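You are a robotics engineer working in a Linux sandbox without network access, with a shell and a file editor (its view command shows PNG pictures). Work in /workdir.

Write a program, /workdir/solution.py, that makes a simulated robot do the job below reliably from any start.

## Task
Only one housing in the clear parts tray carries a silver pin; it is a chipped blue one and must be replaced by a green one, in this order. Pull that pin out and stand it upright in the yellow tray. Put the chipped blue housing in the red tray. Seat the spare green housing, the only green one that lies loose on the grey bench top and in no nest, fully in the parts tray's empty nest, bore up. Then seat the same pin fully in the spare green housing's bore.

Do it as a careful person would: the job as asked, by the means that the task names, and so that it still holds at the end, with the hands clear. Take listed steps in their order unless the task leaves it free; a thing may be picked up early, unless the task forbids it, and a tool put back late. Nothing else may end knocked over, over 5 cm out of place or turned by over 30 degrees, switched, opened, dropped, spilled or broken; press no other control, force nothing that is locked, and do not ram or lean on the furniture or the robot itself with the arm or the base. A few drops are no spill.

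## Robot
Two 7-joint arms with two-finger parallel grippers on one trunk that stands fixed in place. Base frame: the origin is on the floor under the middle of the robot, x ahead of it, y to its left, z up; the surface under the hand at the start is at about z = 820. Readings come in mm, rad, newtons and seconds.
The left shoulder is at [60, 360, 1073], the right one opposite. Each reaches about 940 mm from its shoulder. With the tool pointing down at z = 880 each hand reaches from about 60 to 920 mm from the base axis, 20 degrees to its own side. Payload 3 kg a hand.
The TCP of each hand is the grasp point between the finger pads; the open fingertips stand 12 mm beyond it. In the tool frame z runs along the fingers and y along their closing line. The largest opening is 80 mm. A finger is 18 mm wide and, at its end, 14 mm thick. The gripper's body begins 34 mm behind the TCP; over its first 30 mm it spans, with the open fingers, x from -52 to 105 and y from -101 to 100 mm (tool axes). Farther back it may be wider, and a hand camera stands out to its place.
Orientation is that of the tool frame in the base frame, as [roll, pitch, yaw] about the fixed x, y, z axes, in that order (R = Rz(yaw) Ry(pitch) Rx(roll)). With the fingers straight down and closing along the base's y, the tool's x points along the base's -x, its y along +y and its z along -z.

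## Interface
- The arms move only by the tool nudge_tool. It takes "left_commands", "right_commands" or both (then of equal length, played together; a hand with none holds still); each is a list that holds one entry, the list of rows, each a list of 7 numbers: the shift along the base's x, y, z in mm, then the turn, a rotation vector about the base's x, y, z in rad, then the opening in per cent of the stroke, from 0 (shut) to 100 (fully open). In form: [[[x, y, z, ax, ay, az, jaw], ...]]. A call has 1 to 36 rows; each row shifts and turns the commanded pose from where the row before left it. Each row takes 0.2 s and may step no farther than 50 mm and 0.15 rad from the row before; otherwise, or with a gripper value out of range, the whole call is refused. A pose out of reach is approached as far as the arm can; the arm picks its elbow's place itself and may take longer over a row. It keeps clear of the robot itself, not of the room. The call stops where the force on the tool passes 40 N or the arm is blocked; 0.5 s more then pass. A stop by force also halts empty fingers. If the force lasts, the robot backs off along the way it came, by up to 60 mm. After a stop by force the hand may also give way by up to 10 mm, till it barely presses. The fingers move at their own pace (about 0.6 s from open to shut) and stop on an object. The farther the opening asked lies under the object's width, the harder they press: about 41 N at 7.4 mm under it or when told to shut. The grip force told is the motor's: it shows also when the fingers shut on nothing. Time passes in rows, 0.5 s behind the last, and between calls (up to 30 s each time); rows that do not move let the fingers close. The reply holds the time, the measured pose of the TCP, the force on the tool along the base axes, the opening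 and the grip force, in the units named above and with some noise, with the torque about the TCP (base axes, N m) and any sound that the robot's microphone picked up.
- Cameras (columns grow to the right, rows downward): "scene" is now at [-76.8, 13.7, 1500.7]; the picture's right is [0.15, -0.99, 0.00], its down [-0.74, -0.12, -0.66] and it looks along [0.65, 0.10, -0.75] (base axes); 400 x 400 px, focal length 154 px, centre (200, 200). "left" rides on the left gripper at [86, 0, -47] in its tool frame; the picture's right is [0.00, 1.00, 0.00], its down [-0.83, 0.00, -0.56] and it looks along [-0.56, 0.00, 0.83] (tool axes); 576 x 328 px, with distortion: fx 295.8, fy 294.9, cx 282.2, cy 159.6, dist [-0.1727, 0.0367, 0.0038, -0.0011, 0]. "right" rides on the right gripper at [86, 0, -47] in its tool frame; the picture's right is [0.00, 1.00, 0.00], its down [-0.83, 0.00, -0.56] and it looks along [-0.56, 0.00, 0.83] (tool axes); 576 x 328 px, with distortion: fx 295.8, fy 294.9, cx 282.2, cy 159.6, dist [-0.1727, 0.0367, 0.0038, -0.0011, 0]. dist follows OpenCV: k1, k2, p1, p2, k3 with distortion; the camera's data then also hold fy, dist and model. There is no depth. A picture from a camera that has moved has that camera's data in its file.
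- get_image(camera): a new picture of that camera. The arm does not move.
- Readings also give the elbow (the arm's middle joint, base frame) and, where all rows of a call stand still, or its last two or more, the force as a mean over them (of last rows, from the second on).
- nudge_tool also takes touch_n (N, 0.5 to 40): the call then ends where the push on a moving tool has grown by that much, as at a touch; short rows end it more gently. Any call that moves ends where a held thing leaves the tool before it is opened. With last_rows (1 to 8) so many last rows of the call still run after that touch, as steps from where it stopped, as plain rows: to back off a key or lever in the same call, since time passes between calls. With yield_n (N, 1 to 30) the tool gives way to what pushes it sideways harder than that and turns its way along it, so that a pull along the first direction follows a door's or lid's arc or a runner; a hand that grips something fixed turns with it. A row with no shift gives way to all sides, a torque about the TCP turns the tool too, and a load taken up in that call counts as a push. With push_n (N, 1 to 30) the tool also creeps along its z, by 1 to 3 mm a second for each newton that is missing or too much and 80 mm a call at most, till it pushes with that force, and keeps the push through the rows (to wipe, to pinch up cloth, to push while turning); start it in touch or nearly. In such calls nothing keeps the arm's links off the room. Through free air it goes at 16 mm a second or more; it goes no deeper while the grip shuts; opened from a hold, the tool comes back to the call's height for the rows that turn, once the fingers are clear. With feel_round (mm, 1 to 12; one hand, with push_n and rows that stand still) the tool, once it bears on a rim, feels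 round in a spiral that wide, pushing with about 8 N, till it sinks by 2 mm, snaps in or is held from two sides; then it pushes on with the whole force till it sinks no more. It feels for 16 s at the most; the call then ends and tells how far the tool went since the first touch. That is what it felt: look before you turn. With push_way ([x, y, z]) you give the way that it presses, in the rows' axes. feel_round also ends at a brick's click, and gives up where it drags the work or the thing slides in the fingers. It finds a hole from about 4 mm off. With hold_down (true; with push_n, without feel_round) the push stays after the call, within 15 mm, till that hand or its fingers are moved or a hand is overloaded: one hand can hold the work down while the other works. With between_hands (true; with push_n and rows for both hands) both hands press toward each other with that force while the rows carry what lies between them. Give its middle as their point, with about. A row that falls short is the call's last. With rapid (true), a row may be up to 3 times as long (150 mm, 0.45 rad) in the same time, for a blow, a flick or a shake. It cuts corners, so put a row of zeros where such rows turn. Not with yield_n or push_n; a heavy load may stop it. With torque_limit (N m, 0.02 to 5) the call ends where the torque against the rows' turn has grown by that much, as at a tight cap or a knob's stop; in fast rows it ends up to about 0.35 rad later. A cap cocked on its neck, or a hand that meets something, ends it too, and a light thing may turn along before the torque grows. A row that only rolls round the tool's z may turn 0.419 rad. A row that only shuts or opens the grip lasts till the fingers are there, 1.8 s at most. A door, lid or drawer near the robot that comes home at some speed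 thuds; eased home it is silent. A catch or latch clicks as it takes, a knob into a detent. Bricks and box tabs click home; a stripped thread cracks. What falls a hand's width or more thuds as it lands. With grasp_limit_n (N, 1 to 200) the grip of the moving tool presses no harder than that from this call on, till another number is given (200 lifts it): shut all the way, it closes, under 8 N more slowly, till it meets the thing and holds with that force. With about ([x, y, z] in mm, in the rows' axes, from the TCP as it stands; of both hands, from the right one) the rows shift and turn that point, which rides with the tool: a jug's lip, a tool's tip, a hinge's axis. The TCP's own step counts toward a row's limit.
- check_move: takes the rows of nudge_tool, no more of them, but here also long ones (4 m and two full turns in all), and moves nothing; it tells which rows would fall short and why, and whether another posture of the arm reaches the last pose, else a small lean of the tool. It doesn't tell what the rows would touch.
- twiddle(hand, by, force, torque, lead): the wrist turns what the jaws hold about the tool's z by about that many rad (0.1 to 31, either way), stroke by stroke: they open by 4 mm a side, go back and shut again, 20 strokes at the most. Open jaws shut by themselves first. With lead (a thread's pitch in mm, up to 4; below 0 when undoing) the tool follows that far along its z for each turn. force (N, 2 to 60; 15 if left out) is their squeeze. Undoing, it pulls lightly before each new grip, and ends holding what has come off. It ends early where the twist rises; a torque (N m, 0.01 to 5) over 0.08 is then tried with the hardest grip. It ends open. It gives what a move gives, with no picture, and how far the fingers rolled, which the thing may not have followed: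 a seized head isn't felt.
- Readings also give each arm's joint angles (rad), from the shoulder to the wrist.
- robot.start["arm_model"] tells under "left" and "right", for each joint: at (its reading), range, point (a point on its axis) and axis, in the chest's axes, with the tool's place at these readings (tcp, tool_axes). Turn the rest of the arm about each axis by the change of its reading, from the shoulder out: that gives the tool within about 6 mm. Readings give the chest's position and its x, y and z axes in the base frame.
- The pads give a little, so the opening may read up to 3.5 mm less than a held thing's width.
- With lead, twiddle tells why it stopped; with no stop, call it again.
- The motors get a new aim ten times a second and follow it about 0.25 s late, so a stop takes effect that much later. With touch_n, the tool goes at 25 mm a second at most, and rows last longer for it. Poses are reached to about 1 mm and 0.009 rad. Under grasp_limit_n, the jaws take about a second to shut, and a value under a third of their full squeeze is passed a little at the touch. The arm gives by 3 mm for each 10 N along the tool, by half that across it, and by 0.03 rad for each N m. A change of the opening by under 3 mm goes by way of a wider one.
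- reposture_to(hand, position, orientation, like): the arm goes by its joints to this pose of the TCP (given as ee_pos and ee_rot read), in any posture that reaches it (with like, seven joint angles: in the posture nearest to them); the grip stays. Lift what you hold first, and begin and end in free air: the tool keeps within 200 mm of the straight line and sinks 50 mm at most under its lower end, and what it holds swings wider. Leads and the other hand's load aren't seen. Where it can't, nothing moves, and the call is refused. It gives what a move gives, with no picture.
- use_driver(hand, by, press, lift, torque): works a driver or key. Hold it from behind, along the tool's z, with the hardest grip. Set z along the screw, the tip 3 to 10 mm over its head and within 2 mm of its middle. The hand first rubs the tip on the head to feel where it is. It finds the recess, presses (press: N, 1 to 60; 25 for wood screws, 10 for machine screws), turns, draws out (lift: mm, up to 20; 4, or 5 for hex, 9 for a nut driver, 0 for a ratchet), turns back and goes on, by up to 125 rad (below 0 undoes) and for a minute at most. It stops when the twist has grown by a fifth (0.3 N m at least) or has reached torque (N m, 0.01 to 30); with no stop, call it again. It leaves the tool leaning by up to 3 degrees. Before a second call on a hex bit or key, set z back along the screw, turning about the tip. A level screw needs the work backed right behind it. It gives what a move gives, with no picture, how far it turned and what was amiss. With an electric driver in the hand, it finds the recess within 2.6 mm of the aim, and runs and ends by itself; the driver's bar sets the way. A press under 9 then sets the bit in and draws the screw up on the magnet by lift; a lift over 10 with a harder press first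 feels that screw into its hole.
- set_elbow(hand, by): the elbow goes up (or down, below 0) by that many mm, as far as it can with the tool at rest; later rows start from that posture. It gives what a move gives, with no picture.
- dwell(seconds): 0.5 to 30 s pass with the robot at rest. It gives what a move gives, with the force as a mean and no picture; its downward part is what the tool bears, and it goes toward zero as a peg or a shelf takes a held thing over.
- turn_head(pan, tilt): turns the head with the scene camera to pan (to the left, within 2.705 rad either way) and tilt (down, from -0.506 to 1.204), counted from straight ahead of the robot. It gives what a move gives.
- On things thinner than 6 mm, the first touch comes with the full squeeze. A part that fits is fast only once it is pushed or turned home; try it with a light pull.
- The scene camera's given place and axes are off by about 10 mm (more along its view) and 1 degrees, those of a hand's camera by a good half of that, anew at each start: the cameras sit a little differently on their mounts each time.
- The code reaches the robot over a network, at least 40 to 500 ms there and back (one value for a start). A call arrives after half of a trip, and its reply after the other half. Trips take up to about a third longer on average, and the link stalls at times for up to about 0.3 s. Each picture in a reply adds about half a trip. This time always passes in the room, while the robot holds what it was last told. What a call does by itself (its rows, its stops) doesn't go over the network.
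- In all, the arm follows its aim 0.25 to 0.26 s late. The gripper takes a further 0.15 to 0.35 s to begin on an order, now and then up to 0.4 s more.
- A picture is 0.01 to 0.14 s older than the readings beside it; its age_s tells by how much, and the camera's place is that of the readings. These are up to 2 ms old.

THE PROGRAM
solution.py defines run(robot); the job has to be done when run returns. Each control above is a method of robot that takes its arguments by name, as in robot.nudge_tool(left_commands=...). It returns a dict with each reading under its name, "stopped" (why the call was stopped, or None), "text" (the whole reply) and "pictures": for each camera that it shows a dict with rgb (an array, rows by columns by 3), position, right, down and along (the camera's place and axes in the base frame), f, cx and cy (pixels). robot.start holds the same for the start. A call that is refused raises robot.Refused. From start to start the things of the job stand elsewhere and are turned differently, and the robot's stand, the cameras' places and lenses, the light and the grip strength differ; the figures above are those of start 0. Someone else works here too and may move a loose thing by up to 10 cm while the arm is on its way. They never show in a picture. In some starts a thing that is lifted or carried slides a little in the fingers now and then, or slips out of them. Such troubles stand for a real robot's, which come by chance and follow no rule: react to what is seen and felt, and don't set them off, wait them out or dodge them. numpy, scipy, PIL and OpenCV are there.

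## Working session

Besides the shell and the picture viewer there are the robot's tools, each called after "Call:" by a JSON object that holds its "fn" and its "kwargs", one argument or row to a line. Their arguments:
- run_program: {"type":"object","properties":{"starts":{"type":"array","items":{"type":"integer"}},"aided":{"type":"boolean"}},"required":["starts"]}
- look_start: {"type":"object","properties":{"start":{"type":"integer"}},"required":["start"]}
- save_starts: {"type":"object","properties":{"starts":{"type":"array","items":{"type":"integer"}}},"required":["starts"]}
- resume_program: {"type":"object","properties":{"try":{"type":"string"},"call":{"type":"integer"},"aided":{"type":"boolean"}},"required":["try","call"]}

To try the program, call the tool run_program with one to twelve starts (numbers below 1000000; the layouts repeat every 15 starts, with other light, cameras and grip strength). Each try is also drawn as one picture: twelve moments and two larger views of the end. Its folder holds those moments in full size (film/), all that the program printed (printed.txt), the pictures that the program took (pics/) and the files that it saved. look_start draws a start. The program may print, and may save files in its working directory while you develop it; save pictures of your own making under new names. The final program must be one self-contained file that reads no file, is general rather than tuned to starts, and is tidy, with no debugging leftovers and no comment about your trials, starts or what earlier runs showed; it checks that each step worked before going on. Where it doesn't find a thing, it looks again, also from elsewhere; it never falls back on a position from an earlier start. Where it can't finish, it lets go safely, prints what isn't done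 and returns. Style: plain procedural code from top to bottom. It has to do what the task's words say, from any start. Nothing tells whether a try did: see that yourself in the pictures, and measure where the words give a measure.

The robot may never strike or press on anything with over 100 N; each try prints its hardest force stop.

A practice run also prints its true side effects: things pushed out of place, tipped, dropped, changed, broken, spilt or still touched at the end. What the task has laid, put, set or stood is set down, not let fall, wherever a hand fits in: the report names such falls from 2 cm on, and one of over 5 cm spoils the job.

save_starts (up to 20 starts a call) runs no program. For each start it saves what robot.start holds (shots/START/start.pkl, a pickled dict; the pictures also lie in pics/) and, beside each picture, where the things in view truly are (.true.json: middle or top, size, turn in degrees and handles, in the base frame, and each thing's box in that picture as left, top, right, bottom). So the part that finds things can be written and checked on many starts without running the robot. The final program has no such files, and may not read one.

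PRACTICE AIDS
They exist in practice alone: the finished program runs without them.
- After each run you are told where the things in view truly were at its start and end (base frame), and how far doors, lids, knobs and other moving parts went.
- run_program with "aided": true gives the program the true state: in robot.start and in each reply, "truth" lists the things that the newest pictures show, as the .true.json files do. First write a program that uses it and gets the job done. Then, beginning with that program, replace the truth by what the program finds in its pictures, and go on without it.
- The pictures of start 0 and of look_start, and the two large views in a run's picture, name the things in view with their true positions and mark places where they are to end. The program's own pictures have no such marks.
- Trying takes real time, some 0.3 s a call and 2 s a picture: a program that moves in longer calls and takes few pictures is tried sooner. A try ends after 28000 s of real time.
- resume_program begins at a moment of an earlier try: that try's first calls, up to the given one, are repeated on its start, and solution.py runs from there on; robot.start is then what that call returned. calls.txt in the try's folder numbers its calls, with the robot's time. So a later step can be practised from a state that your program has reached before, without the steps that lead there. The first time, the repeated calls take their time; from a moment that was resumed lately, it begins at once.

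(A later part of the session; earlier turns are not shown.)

```bash
cd /workdir/dev; ls; cat build.sh; wc -l src/*; cat src/a_head* src/b_geom*
```

```text
base.py
build.sh
cam.py
debug_tail.py
ed.py
ev.sh
explore2.py
fin.py
h_collect.py
h_drop.py
h_elbow.py
h_far.py
h_pin.py
h_stop.py
kin.py
lg.sh
m.pkl
m2.pkl
m3.pkl
mont.py
off.py
pinspots_proto.py
res.py
slide.py
slides.py
slips.py
solution_v4_final.py
solution_v5_final.py
src
src_v1
src_v2
src_v3
src_v4
src_v5
t1.py
t10.py
t11.py
t12.py
t2.py
t3.py
t4.py
t5.py
t6.py
t7.py
t8.py
t9.py
t_135.py
t_135b.py
t_chg.py
t_chg2.py
t_chg3.py
t_cov.py
t_drop.py
t_gap.py
t_ov.py
t_plan.py
t_scene.py
t_slide2.py
t_tray.py
t_traymove.py
tr.sh
vis.py
#!/bin/sh
cd /workdir/dev; cat src/*.py > /workdir/solution.py
[ "$1" = final ] || cat debug_tail.py >> /workdir/solution.py
[ -n "$2" ] && cat "$2" >> /workdir/solution.py
python3 -m pyflakes /workdir/solution.py 2>/dev/null; python3 -c "import ast;ast.parse(open('/workdir/solution.py').read())"; wc -l /workdir/solution.py
   56 src/a_head.py
  255 src/b_geom.py
  207 src/c1_fit.py
   78 src/c2_map.py
  236 src/d_move.py
  264 src/e1_find.py
  240 src/e2_stray.py
  236 src/f_job.py
 1572 total
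"""Replace the chipped blue housing in the parts tray by the spare green one, and move its pin over.

The nest lies at the edge of reach, so the hand works leaning, with its camera on the far side looking
straight down. Parts are measured by fitting their outlines to the hand camera's pictures, where they
lie and again in the fingers. Lengths are in mm, angles in rad, places in the base frame. A pose is a
pair (rotation matrix, position); a part's own origin is the middle of its foot.
"""
from itertools import product

import cv2
import numpy as np
from scipy.optimize import least_squares
from scipy.spatial.transform import Rotation

UP = np.array([0.0, 0.0, 1.0])

# The bench and the things on it.
BENCH_Z = 820.0
OPEN_BENCH_X = (190.0, 740.0)
NEST_ABOVE_BENCH = 67.0
TRAY_HALF, TRAY_HEIGHT, TRAY_FLOOR = np.array([95.0, 62.5]), 35.0, 4.0
TRAY_WALL = [(0.0, TRAY_HEIGHT), (4.0, 24.0), (7.5, 14.0), (11.0, TRAY_FLOOR)]  # inward from the rim, height
PIN_RADIUS, PIN_LENGTH = 12.5, 48.0
PIN_REVERSED = (np.diag([1.0, -1.0, -1.0]), UP * PIN_LENGTH)
FLANGE_HALF, FLANGE_CORNER, FLANGE_TOP = (28.85, 23.85), 8.0, 5.0
BOSS_RADIUS = {"green": 20.15, "blue": 18.1}
HEIGHT = {"green": 20.0, "blue": 23.0, "pin": PIN_LENGTH}
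BORE_RADIUS = (13.55, 13.1)
NEST_HALF, NEST_RIM, NEST_PLAY = (31.4, 26.4), 3.8, 5.0
HUES = {"green": (68, 92), "blue": (108, 130), "yellow": (18, 34), "red": (172, 8)}

# The station's furniture as seen from the nest: x from, x to, y from, y to, height above the bench.
PLATFORMS = [(-151, 151, -208, 46, 70.5), (-158, 160, 55, 360, 60)]
KEEP_OFF = [(-151, 151, -490, -208, 100), (0, 70, 210, 280, 85),  # the blue housings
            (-372, -260, 98, 335, 54), (-340, -292, 114, 320, 76),  # the control box and its controls
            (-366, -206, -457, -351, 62), (-380, -280, -700, -480, 75),  # the pin block and the plugs
            (-220, -145, 190, 295, 600)]  # the post
OTHER_NESTS = [(x, y, 0) for x in (-99.5, 0, 100.5) for y in (0, -80, -160) if x or y]
WHITE_TRAY = (-281, -124, 0)
MAP_CELL, MAP_ORIGIN, MAP_SHAPE = 2.0, np.array([0.0, -900.0]), (620, 900)

# The robot.
CAMERA_AXES = Rotation.from_euler("xyz", [-34.2, 0.0, 90.0], degrees=True).as_matrix()
MOUNT_SPREAD = np.array([4.0, 4.0, 4.0, 0.008, 0.008, 0.008])
SIDE = {"left": 1, "right": -1}
SHOULDER = np.array([60.0, 360.0, 1073.0])
PARK = np.array([400.0, 540.0, 1130.0])
ELBOW_UP = [0.3, 0.3, 0.0, 2.1, 0.0, 0.5, -3.0]
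LEAN = np.radians(29)
TRAVEL_Z, CARRY_Z = 975.0, 930.0
GRIP_HEIGHT = {"green": 21.5, "blue": 23.0, "pin": 40.0}
GRIP_WIDTH = {"green": 39.3, "blue": 35.5, "pin": 24.3}
TOPPLES_AT = {"green": 0.7, "blue": 0.7, "pin": 0.2}
ON_ITS_SIDE = {"green": 1.8, "blue": 1.8, "pin": np.pi / 2}
FAINT, DOUBTFUL, SURE = 0.1, 0.28, 0.45
MOST_TROUBLES, MOST_ALIKE = 40, 10


# ---------------------------------------------------------------- geometry

def turn(rotvec):
    return cv2.Rodrigues(np.asarray(rotvec, float))[0]


def attitudes(angles):
    """Orientations for angles in degrees: the way that a part leans, how far it leans, and its turn about its axis."""
    return Rotation.from_euler("ZYZ", angles, degrees=True).as_matrix()


def unit(v):
    return v / np.maximum(np.linalg.norm(v, axis=-1, keepdims=True), 1e-9)


def apart(a, b):
    """Distance between two places, seen from above."""
    return float(np.hypot(a[0] - b[0], a[1] - b[1]))


def at_height(place, z):
    return np.array([place[0], place[1], z], float)


def outward(heading):
    return np.array([np.cos(heading), np.sin(heading), 0.0])


def nearest_angle(angle, to, period=2 * np.pi):
    return to + (angle - to + period / 2) % period - period / 2


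def yaw_of(rot):
    return float(np.arctan2(rot[1, 0], rot[0, 0]))


def tilt_of(rot):
    return float(np.arccos(np.clip(rot[2, 2], -1, 1)))


def apply(pose, points):
    return points @ pose[0].T + pose[1]


def compose(a, b):
    return a[0] @ b[0], apply(a, b[1])


def invert(pose):
    return pose[0].T, -pose[0].T @ pose[1]


def grid(*axes):
    return np.stack(np.meshgrid(*axes, indexing="ij"), -1).reshape(-1, len(axes))


def span(half, step):
    return np.linspace(-half, half, 2 * round(half / step) + 1)


def circle(radius, z, count=48):
    a = np.linspace(0, 2 * np.pi, count, endpoint=False)
    return np.c_[radius * np.cos(a), radius * np.sin(a), np.full(count, z)]


def rounded_box(half, radius, z):
    arcs = []
    for k, signs in enumerate(((1, 1), (-1, 1), (-1, -1), (1, -1))):
        a = (k + np.linspace(0, 1, 5)) * np.pi / 2
        arcs.append(signs * (np.array(half) - radius) + radius * np.c_[np.cos(a), np.sin(a)])
    loop = np.vstack([np.vstack([arc, np.linspace(arc[-1], arcs[(k + 1) % 4][0], 14)[1:-1]])
                      for k, arc in enumerate(arcs)])
    return np.c_[loop, np.full(len(loop), z)]


def in_hull(corners, points):
    hull = cv2.convexHull(corners.astype(np.float32))[:, 0]
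    side = np.roll(hull, -1, 0) - hull
    inward = np.c_[-side[:, 1], side[:, 0]]
    return (points @ inward.T >= (hull * inward).sum(1)).all(-1)


# ---------------------------------------------------------------- pictures

def white_balanced(rgb):
    pixels = rgb[::3, ::3].reshape(-1, 3)
    greyish = pixels[(pixels.min(1) > 0.68 * pixels.max(1)) & (pixels.max(1) > 60) & (pixels.max(1) < 245)]
    cast = np.median(greyish / greyish.mean(1, keepdims=True), 0) if len(greyish) else np.ones(3)
    return np.minimum(rgb / cast, 255).astype(np.float32)


def make_view(picture, mount, opening=None, camera_at=np.zeros(3)):
    """A picture with its camera's data, colour channels and, for a hand camera, the tool's pose."""
    u, _, vt = np.linalg.svd(np.column_stack([picture["right"], picture["down"], picture["along"]]))
    axes, position = u @ vt, np.array(picture["position"], float)
    rgb = white_balanced(cv2.GaussianBlur(picture["rgb"].astype(np.float32), (0, 0), 0.7))
    red, green, blue = cv2.split(rgb)
    tool = axes @ CAMERA_AXES.T
    return {"axes": axes, "position": position, "mount": mount, "opening": opening,
            "tool": (tool, position - tool @ camera_at),
            "focal": np.array([picture["f"], picture.get("fy", picture["f"])]),
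            "centre": np.array([picture["cx"], picture["cy"]]), "dist": picture.get("dist", np.zeros(5)),
            "rgb": rgb, "hsv": cv2.cvtColor(rgb.round().astype(np.uint8), cv2.COLOR_RGB2HSV),
            "green": green - red, "blue": blue - (red + green) / 2,
            "yellow": (red + green) / 2 - blue, "red": red - (green + blue) / 2,
            "pad": -rgb.mean(2), "nest": rgb.min(2)}


def eye(view):
    """The camera's pose, corrected by what is known about its mount."""
    return view["axes"] @ turn(view["mount"][3:]), view["position"] + view["axes"] @ view["mount"][:3]


def flatten(view, points):
    """Where points fall in a picture without distortion, of focal length 1."""
    axes, place = eye(view)
    q = (points - place) @ axes
    return q[..., :2] / np.maximum(q[..., 2:], 1.0)


def project(view, points):
    q = flatten(view, points)
    x, y = q[..., 0], q[..., 1]
    k1, k2, p1, p2, k3 = view["dist"]
    r = x * x + y * y
    gain = 1 + r * (k1 + r * (k2 + r * k3))
    bent = np.stack([x * gain + 2 * p1 * x * y + p2 * (r + 2 * x * x),
                     y * gain + p1 * (r + 2 * y * y) + 2 * p2 * x * y], -1)
    return np.clip(bent * view["focal"] + view["centre"], -9999, 9999)


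def sample(image, pixels):
    """The image's values at pixels given as rows x columns x 2."""
    pixels = pixels.astype(np.float32)
    return cv2.remap(image, pixels[..., 0], pixels[..., 1], cv2.INTER_LINEAR, borderMode=cv2.BORDER_REPLICATE)


def in_sight(view, points):
    """Which points lie inside the picture and not behind the fingers."""
    pixels = project(view, points)
    seen = ((pixels > 3) & (pixels < np.array(view["rgb"].shape[1::-1]) - 4)).all(-1)
    if view["opening"] is not None:
        spots = flatten(view, points)
        for profile in ([(-1, 13), (16, 13), (-1, -9), (16, -9)], [(6, -6), (20, -6), (10, -40), (30, -40)]):
            for side in (1, -1):
                finger = [(x, side * (view["opening"] / 2 + y), z) for x in (-11, 11) for y, z in profile]
                seen &= ~in_hull(flatten(view, apply(view["tool"], np.array(finger))), spots)
    return seen


def colour_at(view, colour, points):
    """For points given as rows x columns x 3: 1 where the colour shows, -1 where not, 0 out of sight."""
    hue, saturation, value = cv2.split(view["hsv"])
    low, high = HUES[colour]
    mask = ((hue.astype(int) - low) % 180 <= (high - low) % 180) & (saturation > 100) & (value > 25)
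    return sample(2 * mask.astype(np.float32) - 1, project(view, points)) * in_sight(view, points)


def plane(middle, half, step):
    """A level square of points: rows run along x, columns along y."""
    steps = span(half, step)
    return (middle + grid(steps, steps, [0.0])).reshape(len(steps), len(steps), 3)


def peaks(score, points, least, gap, most=40):
    """The points with the highest scores, best first and at least a gap apart."""
    found = []
    while score.max() > least and len(found) < most:
        found.append(points[np.unravel_index(score.argmax(), score.shape)])
        score = score * (np.linalg.norm((points - found[-1])[..., :2], axis=2) > gap)
    return found


def mean_over(image, kernel):
    return cv2.filter2D(np.float32(image), -1, np.float32(kernel / kernel.sum()), borderType=cv2.BORDER_CONSTANT)


def patches(shown, points, least):
    """The middles of housing-sized patches, on a plane with a step of 3 mm."""
    share = mean_over(np.maximum(shown, 0), cv2.getStructuringElement(cv2.MORPH_ELLIPSE, (21, 21)))
    return peaks(cv2.GaussianBlur(share, (0, 0), 1.5), points, least, 52)


def colour_spots(view, colour, middle, half, least=0.35):
    """Places on the level of middle where a housing of the colour shows."""
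    points = plane(middle, half, 3.0)
    return patches(colour_at(view, colour, points), points, least)


def differs(before, after, points):
    """For two views from about one place: at which points they differ, and which points they both show."""
    seen = in_sight(before, points) & in_sight(after, points)
    old, new = [np.log(sample(view["rgb"], project(view, points)) + 25) for view in (before, after)]
    new -= np.median((new - old)[seen], 0)
    # Broad changes come from light and shadow.
    new -= cv2.medianBlur(np.uint8(np.clip(128 + 200 * (new - old) * seen[..., None], 0, 255)), 49) / 200 - 0.64
    brighter, darker = [a - cv2.dilate(b, np.ones((3, 3))) for a, b in ((new, old), (old, new))]
    return seen & (np.maximum(brighter, darker).max(2) > 0.13), seen


def edges_across(views, points, yaws):
    """For each of the yaws of half a turn: how clearly edges run across it rather than along it, from -1 to 1."""
    total, count = 0.0, 0.0
    for view in views:
        image = cv2.GaussianBlur(np.log(sample(view["rgb"], project(view, points)) + 25), (0, 0), 0.7)
        by_x, by_y = [cv2.Sobel(image, -1, *order) / 8 for order in ((0, 1), (1, 0))]
        across = np.array([np.linalg.norm(by_x * np.cos(yaw) + by_y * np.sin(yaw), axis=2) for yaw in yaws])
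        along = np.roll(across, len(yaws) // 2, 0)
        seen = in_sight(view, points)
        total, count = total + seen * (across - along) / (across + along + 0.04), count + seen
    return np.float32(total / np.maximum(count, 1))


def pin_guesses(views, floor, free):
    """The likeliest pins on the free points of the floor, a plane with a step of 1.5 mm: (place, attitudes, likeness).

    A lying pin has two ends, two flanks and stripes of light along it; a standing one shows a round top.
    """
    yaws, offsets = np.radians(np.arange(0, 180, 11.25)), plane(np.zeros(3), 33.0, 1.5)
    lying, standing = [], 0.0
    for yaw, low, high in zip(yaws, *[edges_across(views, floor + UP * z, yaws) for z in (PIN_RADIUS, PIN_LENGTH)]):
        u, v, _ = np.moveaxis(offsets @ turn(UP * yaw), -1, 0)
        ends, flanks, top = [cv2.dilate(np.maximum(edges, 0), np.ones((3, 3))) for edges in (low, -low, high)]
        signs = [mean_over(-low, (abs(u) < 19) & (abs(v) < 10))]
        for side in (1, -1):
            signs += [mean_over(ends, (abs(u - side * PIN_LENGTH / 2) < 1) & (abs(v) < 9)),
                      mean_over(flanks, (abs(v - side * PIN_RADIUS) < 1) & (abs(u) < 20))]
        lying.append(free * np.prod(np.maximum(signs, 0), 0) ** 0.2)
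        standing += free * mean_over(top, (abs(abs(u) - PIN_RADIUS) < 1) & (abs(v) < 1.5)) / len(yaws)
    lying, ways = np.max(lying, 0), np.degrees(yaws[np.argmax(lying, 0)])
    upright = attitudes([(0, 0, 0)] + [(way, 22, 0) for way in range(0, 360, 60)])
    guesses = [(at[:3], upright, at[3]) for at in peaks(standing, np.dstack([floor, standing]), 0.3, 15, 3)]
    for at in peaks(lying, np.dstack([floor, lying, ways]), 0.2, 15, 4):
        guesses.append((at[:3], attitudes(grid(at[4] + span(5, 5), 90 + span(30, 15), [0])), at[3]))
    return guesses


def on_open_bench(points):
    return (points[..., 0] > OPEN_BENCH_X[0]) & (points[..., 0] < OPEN_BENCH_X[1])


def tray_in_views(views, colour, middle, half):
    """The middle and the yaw of the coloured tray, or None."""
    points = plane(at_height(middle, BENCH_Z + TRAY_HEIGHT), half, 3.0)
    shown = sum(colour_at(view, colour, points) for view in views).clip(-1, 1) * on_open_bench(points)
    offsets = plane(np.zeros(3), 117.0, 3.0)
    best = (0.0, None, None)
    for yaw in np.radians(np.arange(0, 180, 3)):
        inside = (np.abs(offsets @ turn(UP * yaw))[..., :2] < TRAY_HALF).all(-1)
        score = cv2.GaussianBlur(mean_over(shown, inside), (0, 0), 1.0)
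        if score.max() > best[0]:
            best = (score.max(), points[np.unravel_index(score.argmax(), score.shape)], yaw)
    return (at_height(best[1], BENCH_Z + TRAY_FLOOR), best[2]) if best[0] > 0.3 else None
```

```bash
cd /workdir/dev; cat src/d_move* 
```

```text
# ---------------------------------------------------------------- moving a hand

def hand_rot(heading, lean):
    """The tool's orientation with the fingers leaning toward the heading, and the camera on that side."""
    return turn(UP * heading) @ turn([0.0, -lean, 0.0]) @ np.diag([1.0, -1.0, -1.0])


def reading(job, name):
    return job["reply"][job["hand"] + "_" + name]


def arm(job):
    return job["arms"][job["hand"]]


def hand_pose(job):
    """The tool's orientation, place, heading and lean as measured."""
    rot = Rotation.from_euler("xyz", reading(job, "ee_rot")).as_matrix()
    heading = nearest_angle(np.arctan2(rot[0, 1], -rot[1, 1]), arm(job)["heading"])
    return rot, reading(job, "ee_pos") + arm(job)["offset"], heading, np.arctan2(rot[2, 0], -rot[2, 2])


def shoulder(job):
    return SHOULDER * (1, SIDE[job["hand"]], 1)


def radial(job, place):
    """The heading from the shoulder to the place."""
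    return float(np.arctan2(*(place - shoulder(job))[1::-1]))


def in_steps(start, waypoints, step, angle=0.125):
    """Small steps on the straight lines through waypoints, all given as (place, heading, lean)."""
    steps = []
    for last, point in zip([start] + waypoints, waypoints):
        change = [new - old for new, old in zip(point, last)]
        count = int(max(np.linalg.norm(change[0]) / step, np.hypot(*change[1:]) / angle)) + 1
        steps += [[old + by * k / count for old, by in zip(last, change)] for k in range(1, count + 1)]
    return steps


def rows_to(job, waypoints, step, angle=0.125):
    """Rows that take the tool straight through the waypoints."""
    (rot, place, *attitude), rows = hand_pose(job), []
    for new_place, heading, lean in in_steps((place, *attitude), waypoints, step, angle):
        new_rot = hand_rot(heading, lean)
        rows.append([*new_place - place, *Rotation.from_matrix(new_rot @ rot.T).as_rotvec(), arm(job)["jaw"]])
        rot, place = new_rot, new_place
    return np.array(rows).tolist()


def still(job, count):
    return [[0.0] * 6 + [arm(job)["jaw"]]] * count


def check_hold(job):
    """Raise an error if the held part has left the fingers."""
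    part = job["held"]
    if part and reading(job, "gripper_width") < part["width"] - 2:
        job["reply"] = job["robot"].dwell(seconds=0.6)
        part["width"] = reading(job, "gripper_width")
        if part["width"] < 10:
            job["held"], part["last_seen"] = None, hand_pose(job)[1]
            arm(job)["jaw"] = 100.0
            play(job, [[0.0, 0.0, 3.0, 0.0, 0.0, 0.0, 100.0]] * 2)
            raise RuntimeError(f"the {part['name']} slipped out of the fingers")


def play(job, rows, **options):
    """Play rows on the working hand, as far as it reaches. Returns whether they ended at a touch."""
    for first in range(0, len(rows), 36):
        commands = {job["hand"] + "_commands": [rows[first:first + 36]]}
        job["reply"] = job["robot"].nudge_tool(**commands, **options)
        arm(job)["heading"] += sum(row[5] for row in rows[first:first + 36]) / 2
        arm(job)["heading"] = hand_pose(job)[2]
        stopped, fell_short = job["reply"]["stopped"], "out of reach" in job["reply"]["text"]
        check_hold(job)
        if stopped and ("as much as was asked" in stopped or "feel_round" in options):
            return True
        if stopped:
            raise RuntimeError(stopped)
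        if fell_short:
            break
    return False


def move(job, place, heading=None, lean=None, step=30.0, **options):
    _, _, old_heading, old_lean = hand_pose(job)
    point = (place, old_heading if heading is None else heading, old_lean if lean is None else lean)
    return play(job, rows_to(job, [point], step), **options)


def settle(job, place, heading, lean, within=0.5):
    """Go to a pose close by, and make up for what the arm misses it by."""
    for _ in range(4):
        move(job, place, heading, lean, step=15.0)
        if apart(hand_pose(job)[1], place) < within:
            break
    if np.linalg.norm(hand_pose(job)[1] - place) > 4:
        raise RuntimeError("the hand does not reach its place")


def set_jaw(job, opening):
    """Open the fingers to so many mm, or shut them."""
    arm(job)["jaw"] = float(np.clip(opening / 0.8, 0, 100))
    play(job, still(job, 2))


def hub(job, z):
    """The free place in front of the nest, where the hand can turn all the way round."""
    return at_height(job["station"] + (-360, -60, 0), z)


def route(job, place, heading, lean):
    """Waypoints over everything on the bench. Wide turns, and ways into or out of the station, go by the hub."""
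    _, start, old_heading, old_lean = hand_pose(job)
    z = CARRY_Z + GRIP_HEIGHT[job["held"]["kind"]] if job["held"] else TRAVEL_Z
    points = [(at_height(start, z), old_heading, old_lean)] if start[2] < z - 3 else []
    if job["station"] is not None:
        via = hub(job, max(z, (start[2] + place[2]) / 2))
        if abs(heading - old_heading) > 2.0:
            points += [(via, old_heading, old_lean), (via, heading, lean)]
        elif (start[0] > via[0] + 15) != (place[0] > via[0] + 15):
            points.append((via, heading, lean) if place[0] > start[0] else (via, old_heading, old_lean))
    if place[2] < z - 3:
        points.append((at_height(place, z), heading, lean))
    return points + [(place, heading, lean)]


def kept_low(job, waypoints):
    """The same way with the held part low, where it cannot fall far, but clear of all that it passes."""
    part, start, end = job["held"], hand_pose(job)[1:], waypoints[-1]
    heights = np.maximum(widened(obstacles(job, part), 14.0), BENCH_Z + TRAY_HEIGHT)
    points = np.vstack([gripper(part["width"]), apply(part["grasp"], skin(part["kind"]))])
    level = [(at_height(place, start[0][2]), heading, lean) for place, heading, lean in waypoints]
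    steps = [start] + in_steps(start, level, 22.0)
    least = [place[2] + 15 - clearance(heights, apply((hand_rot(*attitude), place), points))
             for place, *attitude in steps]
    least = np.minimum(least, CARRY_Z + GRIP_HEIGHT[part["kind"]])
    least[[0, -1]] = np.maximum(least[[0, -1]], [start[0][2], end[0][2]])
    ramp = 16.0 * np.arange(len(steps))
    levels = (least - np.abs(ramp[:, None] - ramp)).max(1)
    return [(at_height(place, z), *attitude) for (place, *attitude), z in zip(steps, levels)] + [end]


def follow(job, waypoints):
    rows = rows_to(job, kept_low(job, waypoints), 30.0, 0.13) if job["held"] else rows_to(job, waypoints, 45.0)
    play(job, rows + still(job, 4))


def wound_up(job):
    return np.abs(reading(job, "joint angles")[:5:2]).max() > 1.8


def unwind(job, heading=0.0, lean=LEAN):
    """At the hub, take the arm into the posture that reaches farthest, with its elbow up."""
    for z in TRAVEL_Z + np.arange(0, 160, 20):
        follow(job, route(job, hub(job, z), heading, lean))
        job["reply"] = job["robot"].set_elbow(hand=job["hand"], by=300)
        try:
            job["reply"] = job["robot"].reposture_to(hand=job["hand"], position=reading(job, "ee_pos"),
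                                                     orientation=reading(job, "ee_rot"), like=ELBOW_UP)
        except job["robot"].Refused:
            continue
        return check_hold(job)


def travel(job, place, heading, lean=LEAN):
    """Go to a pose. A wound-up arm is unwound before a far reach, and also if it falls short on the way."""
    if apart(place, shoulder(job)) > 700 and wound_up(job):
        unwind(job, heading, lean)
    follow(job, route(job, place, heading, lean))
    if apart(hand_pose(job)[1], place) > 60 and wound_up(job) and job["station"] is not None:
        unwind(job)
        follow(job, route(job, place, heading, lean))


def in_reach(job, waypoints):
    rows = rows_to(job, waypoints, 150.0, 0.4)
    return "every row is in reach" in job["robot"].check_move(**{job["hand"] + "_commands": [rows]})["text"]


def park(job):
    """Take the working hand to its side, out of the head camera's sight of the bench."""
    side = SIDE[job["hand"]]
    if apart(hand_pose(job)[1], PARK * (1, side, 1)) > 20:
        travel(job, PARK * (1, side, 1), side * np.pi / 3, 0.0)


def use_hand(job, hand):
    if hand != job["hand"]:
        park(job)
        job["hand"] = hand


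def look(job):
    """A view from the working hand's camera. It also ties the tool's readings to that camera."""
    picture = job["robot"].get_image(camera=job["hand"])["pictures"][job["hand"]]
    view = make_view(picture, arm(job)["mount"], reading(job, "gripper_width"), arm(job)["camera_at"])
    arm(job)["offset"] = view["tool"][1] - reading(job, "ee_pos")
    return view


def look_down_on(job, place, heading, height=110.0):
    travel(job, place + UP * height - 45 * outward(heading), heading)
    return look(job)


def look_from_two_sides(job, place, height, turned=0.0):
    """Two views of a place, taken side by side from within reach and well away from the post."""
    nest, aside = job["nest"][1], 25 + 0.17 * height
    if place[0] > nest[0] - 420:
        place = np.array([place[0], min(place[1], nest[1] + 50 - aside), place[2]])
    distance, heading = apart(place, shoulder(job)), radial(job, place)
    place = place - max(distance - 870 + 60 * turned, 0) * outward(heading)
    # Near the shoulder the hand comes from the side, so that the wrist has room.
    heading += SIDE[job["hand"]] * (turned + 1.4 * np.clip((560 - distance) / 150, 0, 1))
    arm(job)["jaw"] = 100.0
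    return [look_down_on(job, place + way * aside * outward(heading + np.pi / 2), heading, height) for way in (1, -1)]


def survey(job):
    """Views from above that together show the station and the bench before it, taken from the same places each time."""
    (x, y, _), side = job["station"], SIDE[job["hand"]]
    places = [(x - 70, y), (x - 70, y - 120), (x - 280, y - 160),
              (x - 490, -170 * side), (x - 490, 60 * side), (x - 280, y)]
    arm(job)["jaw"] = 100.0
    return [look_down_on(job, at_height(place, BENCH_Z), radial(job, job["station"]), 265.0) for place in places]


def look_over_bench(job):
    """A view from the head camera."""
    park(job)
    return make_view(job["robot"].get_image(camera="scene")["pictures"]["scene"], np.zeros(6))
```

```bash
cd /workdir/dev; cat src/f_job* 
```

```text
# ---------------------------------------------------------------- handling parts

def grasp_heading(job, part):
    """A heading to take a standing part with, or None. The spare must then fit the nest with the hand reaching out."""
    (rot, place), kind, side = part["pose"], part["kind"], SIDE[job["hand"]]
    straight, tray = radial(job, place), job["trays"]["yellow"]
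    if kind == "green":
        fitting = radial(job, job["nest"][1]) + yaw_of(rot) - yaw_of(job["nest"][0])
        best = nearest_angle(fitting, straight + side * 1.1 * (place[0] < OPEN_BENCH_X[1]), np.pi)
        options = [best + side * turned + slack for slack in (0.0, 0.2, -0.2) for turned in (0.0, np.pi)]
    else:
        best = tray_heading(job, tray) if tray and apart(tray[0], place) < 100 else straight
        if not part["astray"]:
            return best
        options = [best] + list(headings_at(job, place, 25)[1:])
    heights, grip = widened(obstacles(job, part), 3.0), place + UP * GRIP_HEIGHT[kind]
    for heading in sorted(options, key=lambda option: apart(place - 100 * outward(option), shoulder(job)) < 330):
        hand = apply((hand_rot(heading, LEAN), grip), gripper(GRIP_WIDTH[kind] + 13))
        if clearance(heights, hand) > 1 and in_reach(job, route(job, grip, heading, LEAN)):
            return heading
    return None


def look_again(job, part, reach):
    """Refine a standing part's pose in a new view; the pose is forgotten if the part is no longer there."""
    rot, place = part["pose"]
    pose, quality = fit_standing([look(job)], looks_like(job, part, place), place, reach, [yaw_of(rot)])
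    part.update(pose=pose if quality > 0.35 else None, last_seen=place)
    if part["pose"] is None:
        raise RuntimeError(f"the {part['name']} is no longer where it was")
    return pose[1] + UP * GRIP_HEIGHT[part["kind"]]


def take_standing(job, part, heading):
    """Take a standing part by its top, with the lean that the nest calls for."""
    kind = part["kind"]
    arm(job)["jaw"] = (GRIP_WIDTH[kind] + 13) / 0.8
    travel(job, part["pose"][1] + UP * (GRIP_HEIGHT[kind] + 40), heading)
    grip = look_again(job, part, 10.0)
    settle(job, grip + UP * 26, heading, LEAN, 1.5)
    if move(job, grip + UP * 7, heading, LEAN, step=5.0, touch_n=6):
        part["pose"] = None
        part["tried"].append((grip, heading))
        raise RuntimeError(f"the hand met something on its way down to the {part['name']}")
    grip = look_again(job, part, 4.0)
    settle(job, grip + UP * 6, heading, LEAN, 0.8)
    move(job, grip, heading, LEAN, step=2.0, touch_n=3)
    shut_on(job, part, part["pose"], GRIP_WIDTH[kind] - 2.5, GRIP_WIDTH[kind] + 2.5)
    lift_off(job)
    part["astray"] = False


def upright_lean(part):
    """The lean at which the held part is upright."""
    return np.arctan2(part["grasp"][0][0, 2], -part["grasp"][0][2, 2])


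def pick(job, part):
    """Get the part into the hand by its top, whatever it takes: a search, or a change of grasp on the bench."""
    for _ in range(16):
        if job["held"] is part and not part["astray"] and abs(upright_lean(part) - LEAN) < 0.17:
            return
        if job["held"]:
            set_on_bench(job)
            continue
        if wound_up(job):
            unwind(job)
        if part["pose"] is None:
            locate(job, part)
        else:
            standing = tilt_of(part["pose"][0]) < 0.09 and len(part["tried"]) % 3 < 2
            heading = grasp_heading(job, part) if standing else None
            if heading is None:
                take_as_it_lies(job, part)
            else:
                take_standing(job, part, heading)
    raise RuntimeError(f"the {part['name']} could not be taken by its top")


def hand_for(job, place, yaw=None):
    """The hand's place, heading and lean that hold the part upright with its foot at the place."""
    rot, foot = job["held"]["grasp"]
    heading, lean = hand_pose(job)[2], upright_lean(job["held"])
    if yaw is not None:
        heading = nearest_angle(yaw - yaw_of(hand_rot(0.0, lean) @ rot), heading, np.pi)
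    return place - hand_rot(heading, lean) @ foot, heading, lean


def lower(job, place, rim=0.0, yaw=None):
    """Lower the held part till it stands at the place, passing a rim of that height. Returns its pose."""
    for _ in range(3):
        move(job, *hand_for(job, place + UP * (rim + 16), yaw), step=20.0)
        look_in_hand(job)
        if rim:
            settle(job, *hand_for(job, place + UP * (rim + 6), yaw), within=0.8)
            look_in_hand(job)
            settle(job, *hand_for(job, place + UP * (rim + 2.5), yaw), within=0.4)
        touched = press_down(job, place)
        pose = look_in_hand(job)
        if rim and pose[1][2] > place[2] + 2.2:
            play(job, still(job, 2), push_n=10, push_way=[0, 0, -1], feel_round=4)
            touched = press_down(job, place)
            pose = look_in_hand(job)
        if touched and pose[1][2] < place[2] + (2.2 if rim else 4.0) and tilt_of(pose[0]) < 0.1:
            return pose
        move(job, hand_pose(job)[1] + UP * (rim + 10), step=8.0)
    raise RuntimeError(f"the {job['held']['name']} does not go all the way down")


def press_down(job, place):
    """Go straight down till the held part touches, at most a little below the place."""
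    drop = compose(hand_pose(job)[:2], job["held"]["grasp"])[1][2] - place[2] + 7
    return play(job, [[0.0, 0.0, -2.5, 0.0, 0.0, 0.0, 0.0]] * max(int(drop / 2.5), 2), touch_n=4)


def let_go(job, pose):
    """Open the fingers, rise, and measure from two views how the part stands."""
    part, job["held"] = job["held"], None
    part["last_seen"] = pose[1]
    set_jaw(job, GRIP_WIDTH[part["kind"]] + 22)
    _, place, heading, lean = hand_pose(job)
    move(job, place + UP * 40, heading, lean, step=12.0)
    views = [look(job), look_down_on(job, pose[1], heading)]
    kind = looks_like(job, part, pose[1])
    found, quality = fit_standing(views, kind, pose[1], 4.0, [yaw_of(pose[0])], 3.0, 1e-4 if "pin" in kind else 0.05)
    if quality < 0.35:
        raise RuntimeError(f"the {part['name']} does not stand where it was set down")
    part["pose"] = found
    return found


# ---------------------------------------------------------------- the job

def put_in_tray(job, part, colour):
    pick(job, part)
    floor = find_tray(job, colour)
    travel(job, *hand_for(job, floor + UP * 60))
    _, place = let_go(job, lower(job, floor))
    tray = job["trays"][colour]
    if apart(place, tray[0]) > 30 or abs(place[2] - floor[2]) > 5:
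        raise RuntimeError(f"the {part['name']} does not stand on the floor of the {colour} tray")
    part["pose"] = (part["pose"][0], at_height(place, floor[2]))


def stand_pin_in_yellow_tray(job):
    put_in_tray(job, job["pin"], "yellow")


def put_blue_in_red_tray(job):
    put_in_tray(job, job["blue"], "red")


def look_at_nest(job, kind, pose):
    """Measure the nest, or the housing in it, past the part in the hand. None if it does not show."""
    view = look_down_on(job, pose[1], radial(job, pose[1]), 74.0)
    found, quality = fit_standing([view], kind, pose[1], 5.0, [yaw_of(pose[0])])
    return found if quality > 0.3 else None


def seat_green_in_nest(job):
    pick(job, job["green"])
    nest = look_at_nest(job, "nest", job["nest"])
    if nest is None:
        raise RuntimeError("the nest does not show empty")
    job["nest"] = nest
    look_in_hand(job)
    rot, place = let_go(job, lower(job, nest[1], NEST_RIM, yaw_of(nest[0])))
    if apart(place, nest[1]) > NEST_PLAY or place[2] > nest[1][2] + 2.2 or tilt_of(rot) > 0.055:
        raise RuntimeError("the spare does not lie flat in the nest")
    job["green"]["pose"] = (turn(UP * yaw_of(rot)), at_height(place, nest[1][2]))


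def seat_pin_in_green(job):
    pick(job, job["pin"])
    green = job["green"]["pose"] = look_at_nest(job, "green", job["green"]["pose"])
    if green is None or apart(green[1], job["nest"][1]) > NEST_PLAY:
        job["todo"].insert(0, STEPS[-2])
        raise RuntimeError("the spare is no longer seated in the nest")
    look_in_hand(job)
    _, place = let_go(job, lower(job, green[1], HEIGHT["green"]))
    if apart(place, job["nest"][1]) > NEST_PLAY + 1 or place[2] > green[1][2] + 3:
        raise RuntimeError("the pin is not all the way in the bore")


STEPS = [("finding the housing with the pin", find_pinned_housing),
         ("standing the pin in the yellow tray", stand_pin_in_yellow_tray),
         ("putting the chipped housing in the red tray", put_blue_in_red_tray),
         ("seating the spare housing in the nest", seat_green_in_nest),
         ("seating the pin in the spare housing", seat_pin_in_green)]


def set_held_part_aside(job):
    if job["held"]:
        set_on_bench(job)


def lower_held_part_here(job):
    if job["held"]:
        move(job, at_height(hand_pose(job)[1], BENCH_Z), step=5.0, touch_n=3)
        job["held"] = None
        set_jaw(job, reading(job, "gripper_width") + 16)


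def attempt(job, words, step):
    """Carry out a step. Returns what went wrong, if anything did."""
    try:
        return step(job)
    except (RuntimeError, job["robot"].Refused) as trouble:
        print(f"{words}: {trouble}")
        return str(trouble)


def new_arm(start, hand):
    rot = Rotation.from_euler("xyz", start[hand + "_ee_rot"]).as_matrix()
    camera_at = (np.array(start["pictures"][hand]["position"]) - start[hand + "_ee_pos"]) @ rot
    return {"camera_at": camera_at, "mount": np.zeros(6), "offset": np.zeros(3),
            "heading": SIDE[hand] * np.pi, "jaw": 100.0}


def run(robot):
    job = {"robot": robot, "reply": robot.start, "arms": {hand: new_arm(robot.start, hand) for hand in SIDE},
           "hand": "right", "held": None, "nest": None, "station": None, "pan": 0.0, "todo": list(STEPS)}
    for kind, name in (("pin", "pin"), ("blue", "chipped housing"), ("green", "spare housing")):
        job[kind] = {"kind": kind, "name": name, "pose": None, "last_seen": None, "astray": False, "tried": []}
    todo, troubles = job["todo"], []
    while todo and len(troubles) < MOST_TROUBLES and max(map(troubles.count, troubles), default=0) < MOST_ALIKE:
        trouble = attempt(job, *todo[0])
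        if trouble:
            troubles.append(trouble)
        else:
            todo.pop(0)
    for step in (set_held_part_aside, lower_held_part_here, park, park):
        attempt(job, "clearing the hands", step)
    print("Not done: " + "; ".join(words for words, _ in todo) if todo else "The job is done.")
```

```bash
cd /workdir/dev; cat src/c1_fit* src/c2_map*
```

```text
# ---------------------------------------------------------------- fitting outlines

def housing_loops(kind):
    top = HEIGHT[kind]
    return [rounded_box(FLANGE_HALF, FLANGE_CORNER, 1.2), rounded_box(FLANGE_HALF, FLANGE_CORNER, FLANGE_TOP),
            circle(BOSS_RADIUS[kind], FLANGE_TOP), circle(BOSS_RADIUS[kind], top - 0.4),
            circle(BORE_RADIUS[0], top - 0.7), circle(BORE_RADIUS[1], 1.2)]


TRAY_LOOPS = [rounded_box(TRAY_HALF - 8, 10.0, 2.0), rounded_box(TRAY_HALF, 10.0, TRAY_HEIGHT)]
LOOPS = {"green": housing_loops("green"), "blue": housing_loops("blue"),
         "pin": [circle(PIN_RADIUS, 1.0), circle(PIN_RADIUS, PIN_LENGTH - 0.4)],
         "seated pin": [circle(PIN_RADIUS, HEIGHT["blue"] + 2.0), circle(PIN_RADIUS, PIN_LENGTH - 0.4)],
         "nest": [rounded_box(NEST_HALF, 2.0, NEST_RIM)],
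         "yellow": TRAY_LOOPS, "red": TRAY_LOOPS}


def normals_of(curve, closed=True):
    along = np.roll(curve, -1, 0) - np.roll(curve, 1, 0) if closed else np.gradient(curve, axis=0)
    return unit(np.c_[along[:, 1], -along[:, 0]])


def covers(loops, spots):
    """Which spots of a flat picture a part covers, given its loops in that picture."""
    covered = in_hull(np.vstack(loops[:2]), spots)
    if len(loops) > 2:
        covered |= in_hull(np.vstack(loops[2:4]), spots)
        covered &= ~(in_hull(loops[4], spots) & in_hull(loops[5], spots))
    return covered


def pad_outline(view, pose):
    """The borders between a black finger pad and the light finger or the background."""
    lines = [np.linspace(a, b, 10) for a, b in (((8.8, 9.3, -3.5), (8.8, 9.3, 7.0)),
                                                ((8.8, 2.5, 9.4), (8.8, 7.0, 9.4)),
                                                ((6.3, 8.1, -6.0), (1.8, 8.1, -6.0)))]
    points = np.vstack(lines)
    normals = np.vstack([normals_of(project(view, apply(pose, line)), False) for line in lines])
    away = project(view, apply(pose, points)) - project(view, apply(pose, np.array([8.8, 3.0, 0.0])))
    return points, normals * np.sign((normals * away).sum(1, keepdims=True))


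def outline(view, kind, pose):
    """The points of a part, in its own frame, that should show as edges, and their outward normals."""
    if kind == "pad":
        return pad_outline(view, pose)
    loops = [flatten(view, apply(pose, loop)) for loop in LOOPS[kind]]
    points, spots = np.vstack(LOOPS[kind]), np.vstack(loops)
    normals = np.vstack([normals_of(loop) for loop in loops])
    seen_from = apply(invert(pose), eye(view)[1])
    off_axis = np.hypot(*seen_from[:2])
    if kind == "nest":
        side = np.ones(len(points))
    else:
        close, wide = [covers(loops, spots - gap * normals) * 1.0 - covers(loops, spots + gap * normals)
                       for gap in (0.0006, 0.008)]
        side = close * (close == wide)
    if kind in BOSS_RADIUS and abs(seen_from[2]) > 3.3 * off_axis:
        # Looking into the bore, its wall is dark, and the rims of the near face show all the way round.
        loop = np.repeat(range(len(loops)), [len(each) for each in loops])
        for k, way in {3: -1, 4: 1, 5: 0}.items() if seen_from[2] > 0 else {4: 0, 5: -1}.items():
            side[loop == k] = way
    if kind.endswith("pin"):
        side[:len(side) // 2] *= kind == "pin"
        side[(points[:, 2] > PIN_LENGTH - 2) & (seen_from[2] > PIN_LENGTH)] = 1
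        for way in (1, -1) if off_axis > 1.5 * PIN_RADIUS else ():
            flank = outward(np.arctan2(seen_from[1], seen_from[0]) + way * np.arccos(PIN_RADIUS / off_axis))
            line = PIN_RADIUS * flank + np.outer(np.linspace(points[0, 2] + 2, PIN_LENGTH - 4, 14), UP)
            points, side = np.vstack([points, line]), np.r_[side, np.ones(len(line))]
            normals = np.vstack([normals, normals_of(flatten(view, apply(pose, line)), False)])
    keep = (side != 0) & in_sight(view, apply(pose, points))
    return points[keep], normals[keep] * side[keep, None]


def edge_strength(view, kind, pixels, normals, blur=0.75):
    """How strongly the kind's edge shows at the pixels: a colour step, any step, or a white line."""
    if kind == "nest":
        inner, middle, outer = [sample(view[kind], pixels + gap * normals) for gap in (-2, 0, 2)]
        return middle - (inner + outer) / 2
    image = view["rgb"] if kind.endswith("pin") else view[kind]
    step = sample(image, pixels - blur * normals) - sample(image, pixels + blur * normals)
    return np.linalg.norm(step, axis=-1) if kind.endswith("pin") else step


def find_edges(view, kind, pixels, normals, reach):
    """The best edge along each normal within reach (pixels), and a weight for it."""
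    offsets = span(reach + 0.5, 0.5)
    strength = edge_strength(view, kind, pixels[:, None] + offsets[:, None] * normals[:, None], normals[:, None])
    inner = strength[:, 1:-1]
    score = inner * (inner >= strength[:, 2:]) * (inner > strength[:, :-2]) * np.exp(-(offsets[1:-1] / reach) ** 2)
    best, each = score.argmax(1) + 1, np.arange(len(pixels))
    a, b, c = strength[each, best - 1], strength[each, best], strength[each, best + 1]
    shift = offsets[best] + 0.5 * np.clip(0.5 * (a - c) / np.minimum(a - 2 * b + c, -1e-6), -1, 1)
    inside = ((pixels > 3) & (pixels < np.array(view["rgb"].shape[1::-1]) - 4)).all(1)
    return pixels + shift[:, None] * normals, inside * (score.max(1) > 2.5) * np.sqrt(np.clip(b / 16, 0, 1))


def shift_scores(view, kind, pose, shifts, rough=False):
    """How well the part's outline meets edges after each of the shifts, from 0 to 1."""
    points, normals = [each[::3 if rough else 1] for each in outline(view, kind, pose)]
    if len(points) < 10:
        return np.zeros(len(shifts))
    pixels = project(view, apply(pose, points) + shifts[:, None])
    strength = edge_strength(view, kind, pixels, normals, 3.0 if rough else 0.75)
    return (np.maximum(strength, 0) / (np.abs(strength) + 12)).mean(1)


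def fit(views, parts, guess, spread, reaches=(4.0, 2.5, 1.5)):
    """Adjust numbers till the outlines of parts(view, numbers), a list of (kind, pose), meet the edges.

    Returns the numbers and the share of the outlines that lies on an edge.
    """
    numbers = guess = np.array(guess, float)

    def misses(trial):
        placed = [parts(view, trial) for view in views]
        return np.concatenate([((project(views[v], apply(placed[v][k][1], points)) - edges) * normals).sum(1)
                               for v, k, points, normals, edges, _ in marks])

    for reach in reaches:
        marks = []
        for v, view in enumerate(views):
            for k, (kind, pose) in enumerate(parts(view, numbers)):
                points, normals = outline(view, kind, pose)
                if len(points):
                    found = find_edges(view, kind, project(view, apply(pose, points)), normals, reach)
                    marks.append((v, k, points, normals, *found))
        if not marks:
            return numbers, 0.0
        weights = np.concatenate([mark[-1] for mark in marks])
        numbers = least_squares(lambda trial: np.r_[misses(trial) * weights, 0.3 * (trial - guess) / spread],
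                                numbers, loss="cauchy", f_scale=reach / 4, x_scale=spread, max_nfev=12).x
    return numbers, float(np.sum(weights * (np.abs(misses(numbers)) < 0.9)) / max(len(weights), 30))


def fit_pose(views, kind, pose, spread, held=False, **options):
    """Refine a pose, given in the tool's frame if held; spread is how far it may shift and turn."""
    pivot = UP * HEIGHT.get(kind, 0.0) / 2

    def moved(numbers):
        rot = turn(numbers[3:]) @ pose[0]
        return rot, apply(pose, pivot) + numbers[:3] - rot @ pivot

    def parts(view, numbers):
        return [(kind, compose(view["tool"], moved(numbers)) if held else moved(numbers))]

    numbers, quality = fit(views, parts, np.zeros(6), np.array(spread, float), **options)
    return moved(numbers), quality


def fit_standing(views, kind, place, reach, yaws=(0.0,), rise=0.01, tilt=1e-4):
    """The pose and quality of an upright part within reach of the place, starting from the best of the yaws."""
    shifts = grid(span(reach, 1.0), span(reach, 1.0), [0.0])
    scores = np.array([sum(shift_scores(view, kind, (turn(UP * yaw), place), shifts) for view in views)
                       for yaw in yaws])
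    y, s = np.unravel_index(scores.argmax(), scores.shape)
    return fit_pose(views, kind, (turn(UP * yaws[y]), place + shifts[s]), [5, 5, rise, tilt, tilt, 0.2])


HOUSING_ATTITUDES = attitudes(np.vstack([grid([0], [0, 180], np.arange(0, 180, 15)),
                                         grid(np.arange(0, 360, 60), [25, 155], np.arange(0, 180, 23)),
                                         grid(np.arange(0, 360, 20), [60, 103], [0, 90])]))


def fit_any_way_up(views, kind, place, rots, height):
    """Poses, with their quality, for a part whose middle is at most a height above the place."""
    rough = kind != "pin"
    steps = span(15.0, 3.0) if rough else span(4.5, 1.5)
    shifts = grid(steps, steps, np.arange(7.0, height, 5.0 if rough else 3.0))
    guesses = [(rot, place - rot @ UP * HEIGHT[kind] / 2) for rot in rots]
    scores = np.array([sum(shift_scores(view, kind, guess, shifts, rough) for view in views) for guess in guesses])
    starts = [(guesses[g][0], guesses[g][1] + shifts[scores[g].argmax()])
              for g in np.argsort(-scores.max(1))[:6 if rough else 2]]
    reaches = (6.0, 4.0, 2.5, 1.5) if rough else (3.0, 2.0, 1.5)
    return [fit_pose(views, kind, pose, [5, 5, 5, 0.2, 0.2, 0.2], reaches=reaches) for pose in starts]


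def pads(view):
    half = view["opening"] / 2
    return [("pad", compose(view["tool"], (np.diag([1.0, side, 1.0]), np.array([0.0, side * half, 0.0]))))
            for side in (1, -1)]


def calibrate(views, housings=()):
    """Fit the mount that the views share to the fingers and to green housings that stand on one level.

    Returns that level and the quality of the fit.
    """
    mount = views[0]["mount"]
    if not housings:
        mount[:] = 0
        shifts = grid(span(15.0, 1.0), span(15.0, 1.0), span(26.0, 2.0))
        scores = sum(shift_scores(view, *pad, -shifts @ view["axes"].T) for view in views for pad in pads(view))
        mount[:3] = shifts[scores.argmax()]

    def parts(view, numbers):
        mount[:] = numbers[:6]
        standing = [("green", (turn(UP * yaw), np.array([x, y, numbers[6]])))
                    for x, y, yaw in numbers[7:].reshape(-1, 3)]
        return pads(view) + standing

    guess = np.r_[mount, BENCH_Z + NEST_ABOVE_BENCH, [n for rot, pos in housings for n in (*pos[:2], yaw_of(rot))]]
    numbers, quality = fit(views, parts, guess, np.r_[MOUNT_SPREAD, 5.0, [5.0, 5.0, 0.2] * len(housings)])
    mount[:] = numbers[:6]
    return numbers[6], quality


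# ---------------------------------------------------------------- a height map of the bench

def skin(kind):
    """Points all over a part, in its own frame."""
    if kind == "pin":
        return np.vstack([circle(PIN_RADIUS, z, 16) for z in np.linspace(0, PIN_LENGTH, 9)])
    return np.vstack([rounded_box(FLANGE_HALF, FLANGE_CORNER, z) for z in (0, FLANGE_TOP)]
                     + [circle(BOSS_RADIUS[kind], z, 24) for z in np.linspace(FLANGE_TOP + 3, HEIGHT[kind], 3)])


def middle_of(kind, pose):
    return apply(pose, UP * HEIGHT[kind] / 2)


def furniture(job, boxes):
    below_nest = at_height(job["nest"][1], BENCH_Z)
    return [below_nest + grid(box[:2], box[2:4], box[4:]) for box in boxes]


def height_map(shapes):
    """Heights by x and y. Each shape, a set of points, fills its outline with its top, over the earlier ones."""
    heights = np.full(MAP_SHAPE, BENCH_Z, np.float32)
    for shape in shapes:
        cells = np.round((shape[:, :2] - MAP_ORIGIN) / MAP_CELL).astype(np.int32)
        cv2.fillConvexPoly(heights, cv2.convexHull(cells[:, ::-1].copy()), float(shape[:, 2].max()))
    return heights


def height_at(heights, points):
    cells = np.round((points[..., :2] - MAP_ORIGIN) / MAP_CELL).astype(int)
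    return heights[np.clip(cells[..., 0], 0, MAP_SHAPE[0] - 1), np.clip(cells[..., 1], 0, MAP_SHAPE[1] - 1)]


def widened(heights, margin):
    size = 2 * round(margin / MAP_CELL) + 1
    return cv2.dilate(heights, cv2.getStructuringElement(cv2.MORPH_ELLIPSE, (size, size)))


def obstacles(job, part):
    """The height map of all that is known to be on the bench, but for the part."""
    nest = job["nest"][1]
    shapes = furniture(job, PLATFORMS + KEEP_OFF)
    for middle, yaw in [(nest + WHITE_TRAY, 0.0)] + [tray for tray in job["trays"].values() if tray]:
        pose = turn(UP * yaw), at_height(middle, BENCH_Z)
        shapes += [apply(pose, rounded_box(TRAY_HALF - inward, 10.0, z)) for inward, z in TRAY_WALL]
    shapes.append(apply(job["nest"], rounded_box(NEST_HALF, 2.0, 0.0)))
    shapes += [nest + offset + circle(BOSS_RADIUS["green"], HEIGHT["green"]) for offset in OTHER_NESTS]
    for other in (job[kind] for kind in HEIGHT if job[kind] is not part):
        if other["pose"] is not None:
            shapes.append(apply(other["pose"], skin(other["kind"])))
        elif other["last_seen"] is not None:
            shapes.append(at_height(other["last_seen"], BENCH_Z) + circle(50.0, HEIGHT[other["kind"]]))
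    return height_map(shapes)


def floor_at(job, points):
    """The points, moved onto the bench or the station's platforms."""
    heights = height_at(height_map(furniture(job, PLATFORMS)), points)
    return np.concatenate([points[..., :2], np.maximum(heights, BENCH_Z + TRAY_FLOOR / 2)[..., None]], -1)


BODY = np.vstack([grid(span(31, 8), span(101, 8), [-34]), grid(np.arange(41, 106, 8), span(32, 8), [-34]),
                  grid([-52], span(32, 8), [-46, -58, -70, -82, -94]),
                  circle(55, -110), circle(60, -170), circle(60, -230)])
FINGER = np.vstack([grid(span(9, 4.5), np.linspace(0, thickness, 5), [z])
                    for thickness, z in ((14, 12), (17, 0), (21, -17))])


def gripper(opening):
    """Points on the underside of the hand, in the tool's frame."""
    finger = FINGER + (0, opening / 2, 0)
    return np.vstack([BODY, finger, finger * (1, -1, 1)])


def clearance(heights, points):
    return (points[..., 2] - height_at(heights, points)).min(-1)
```

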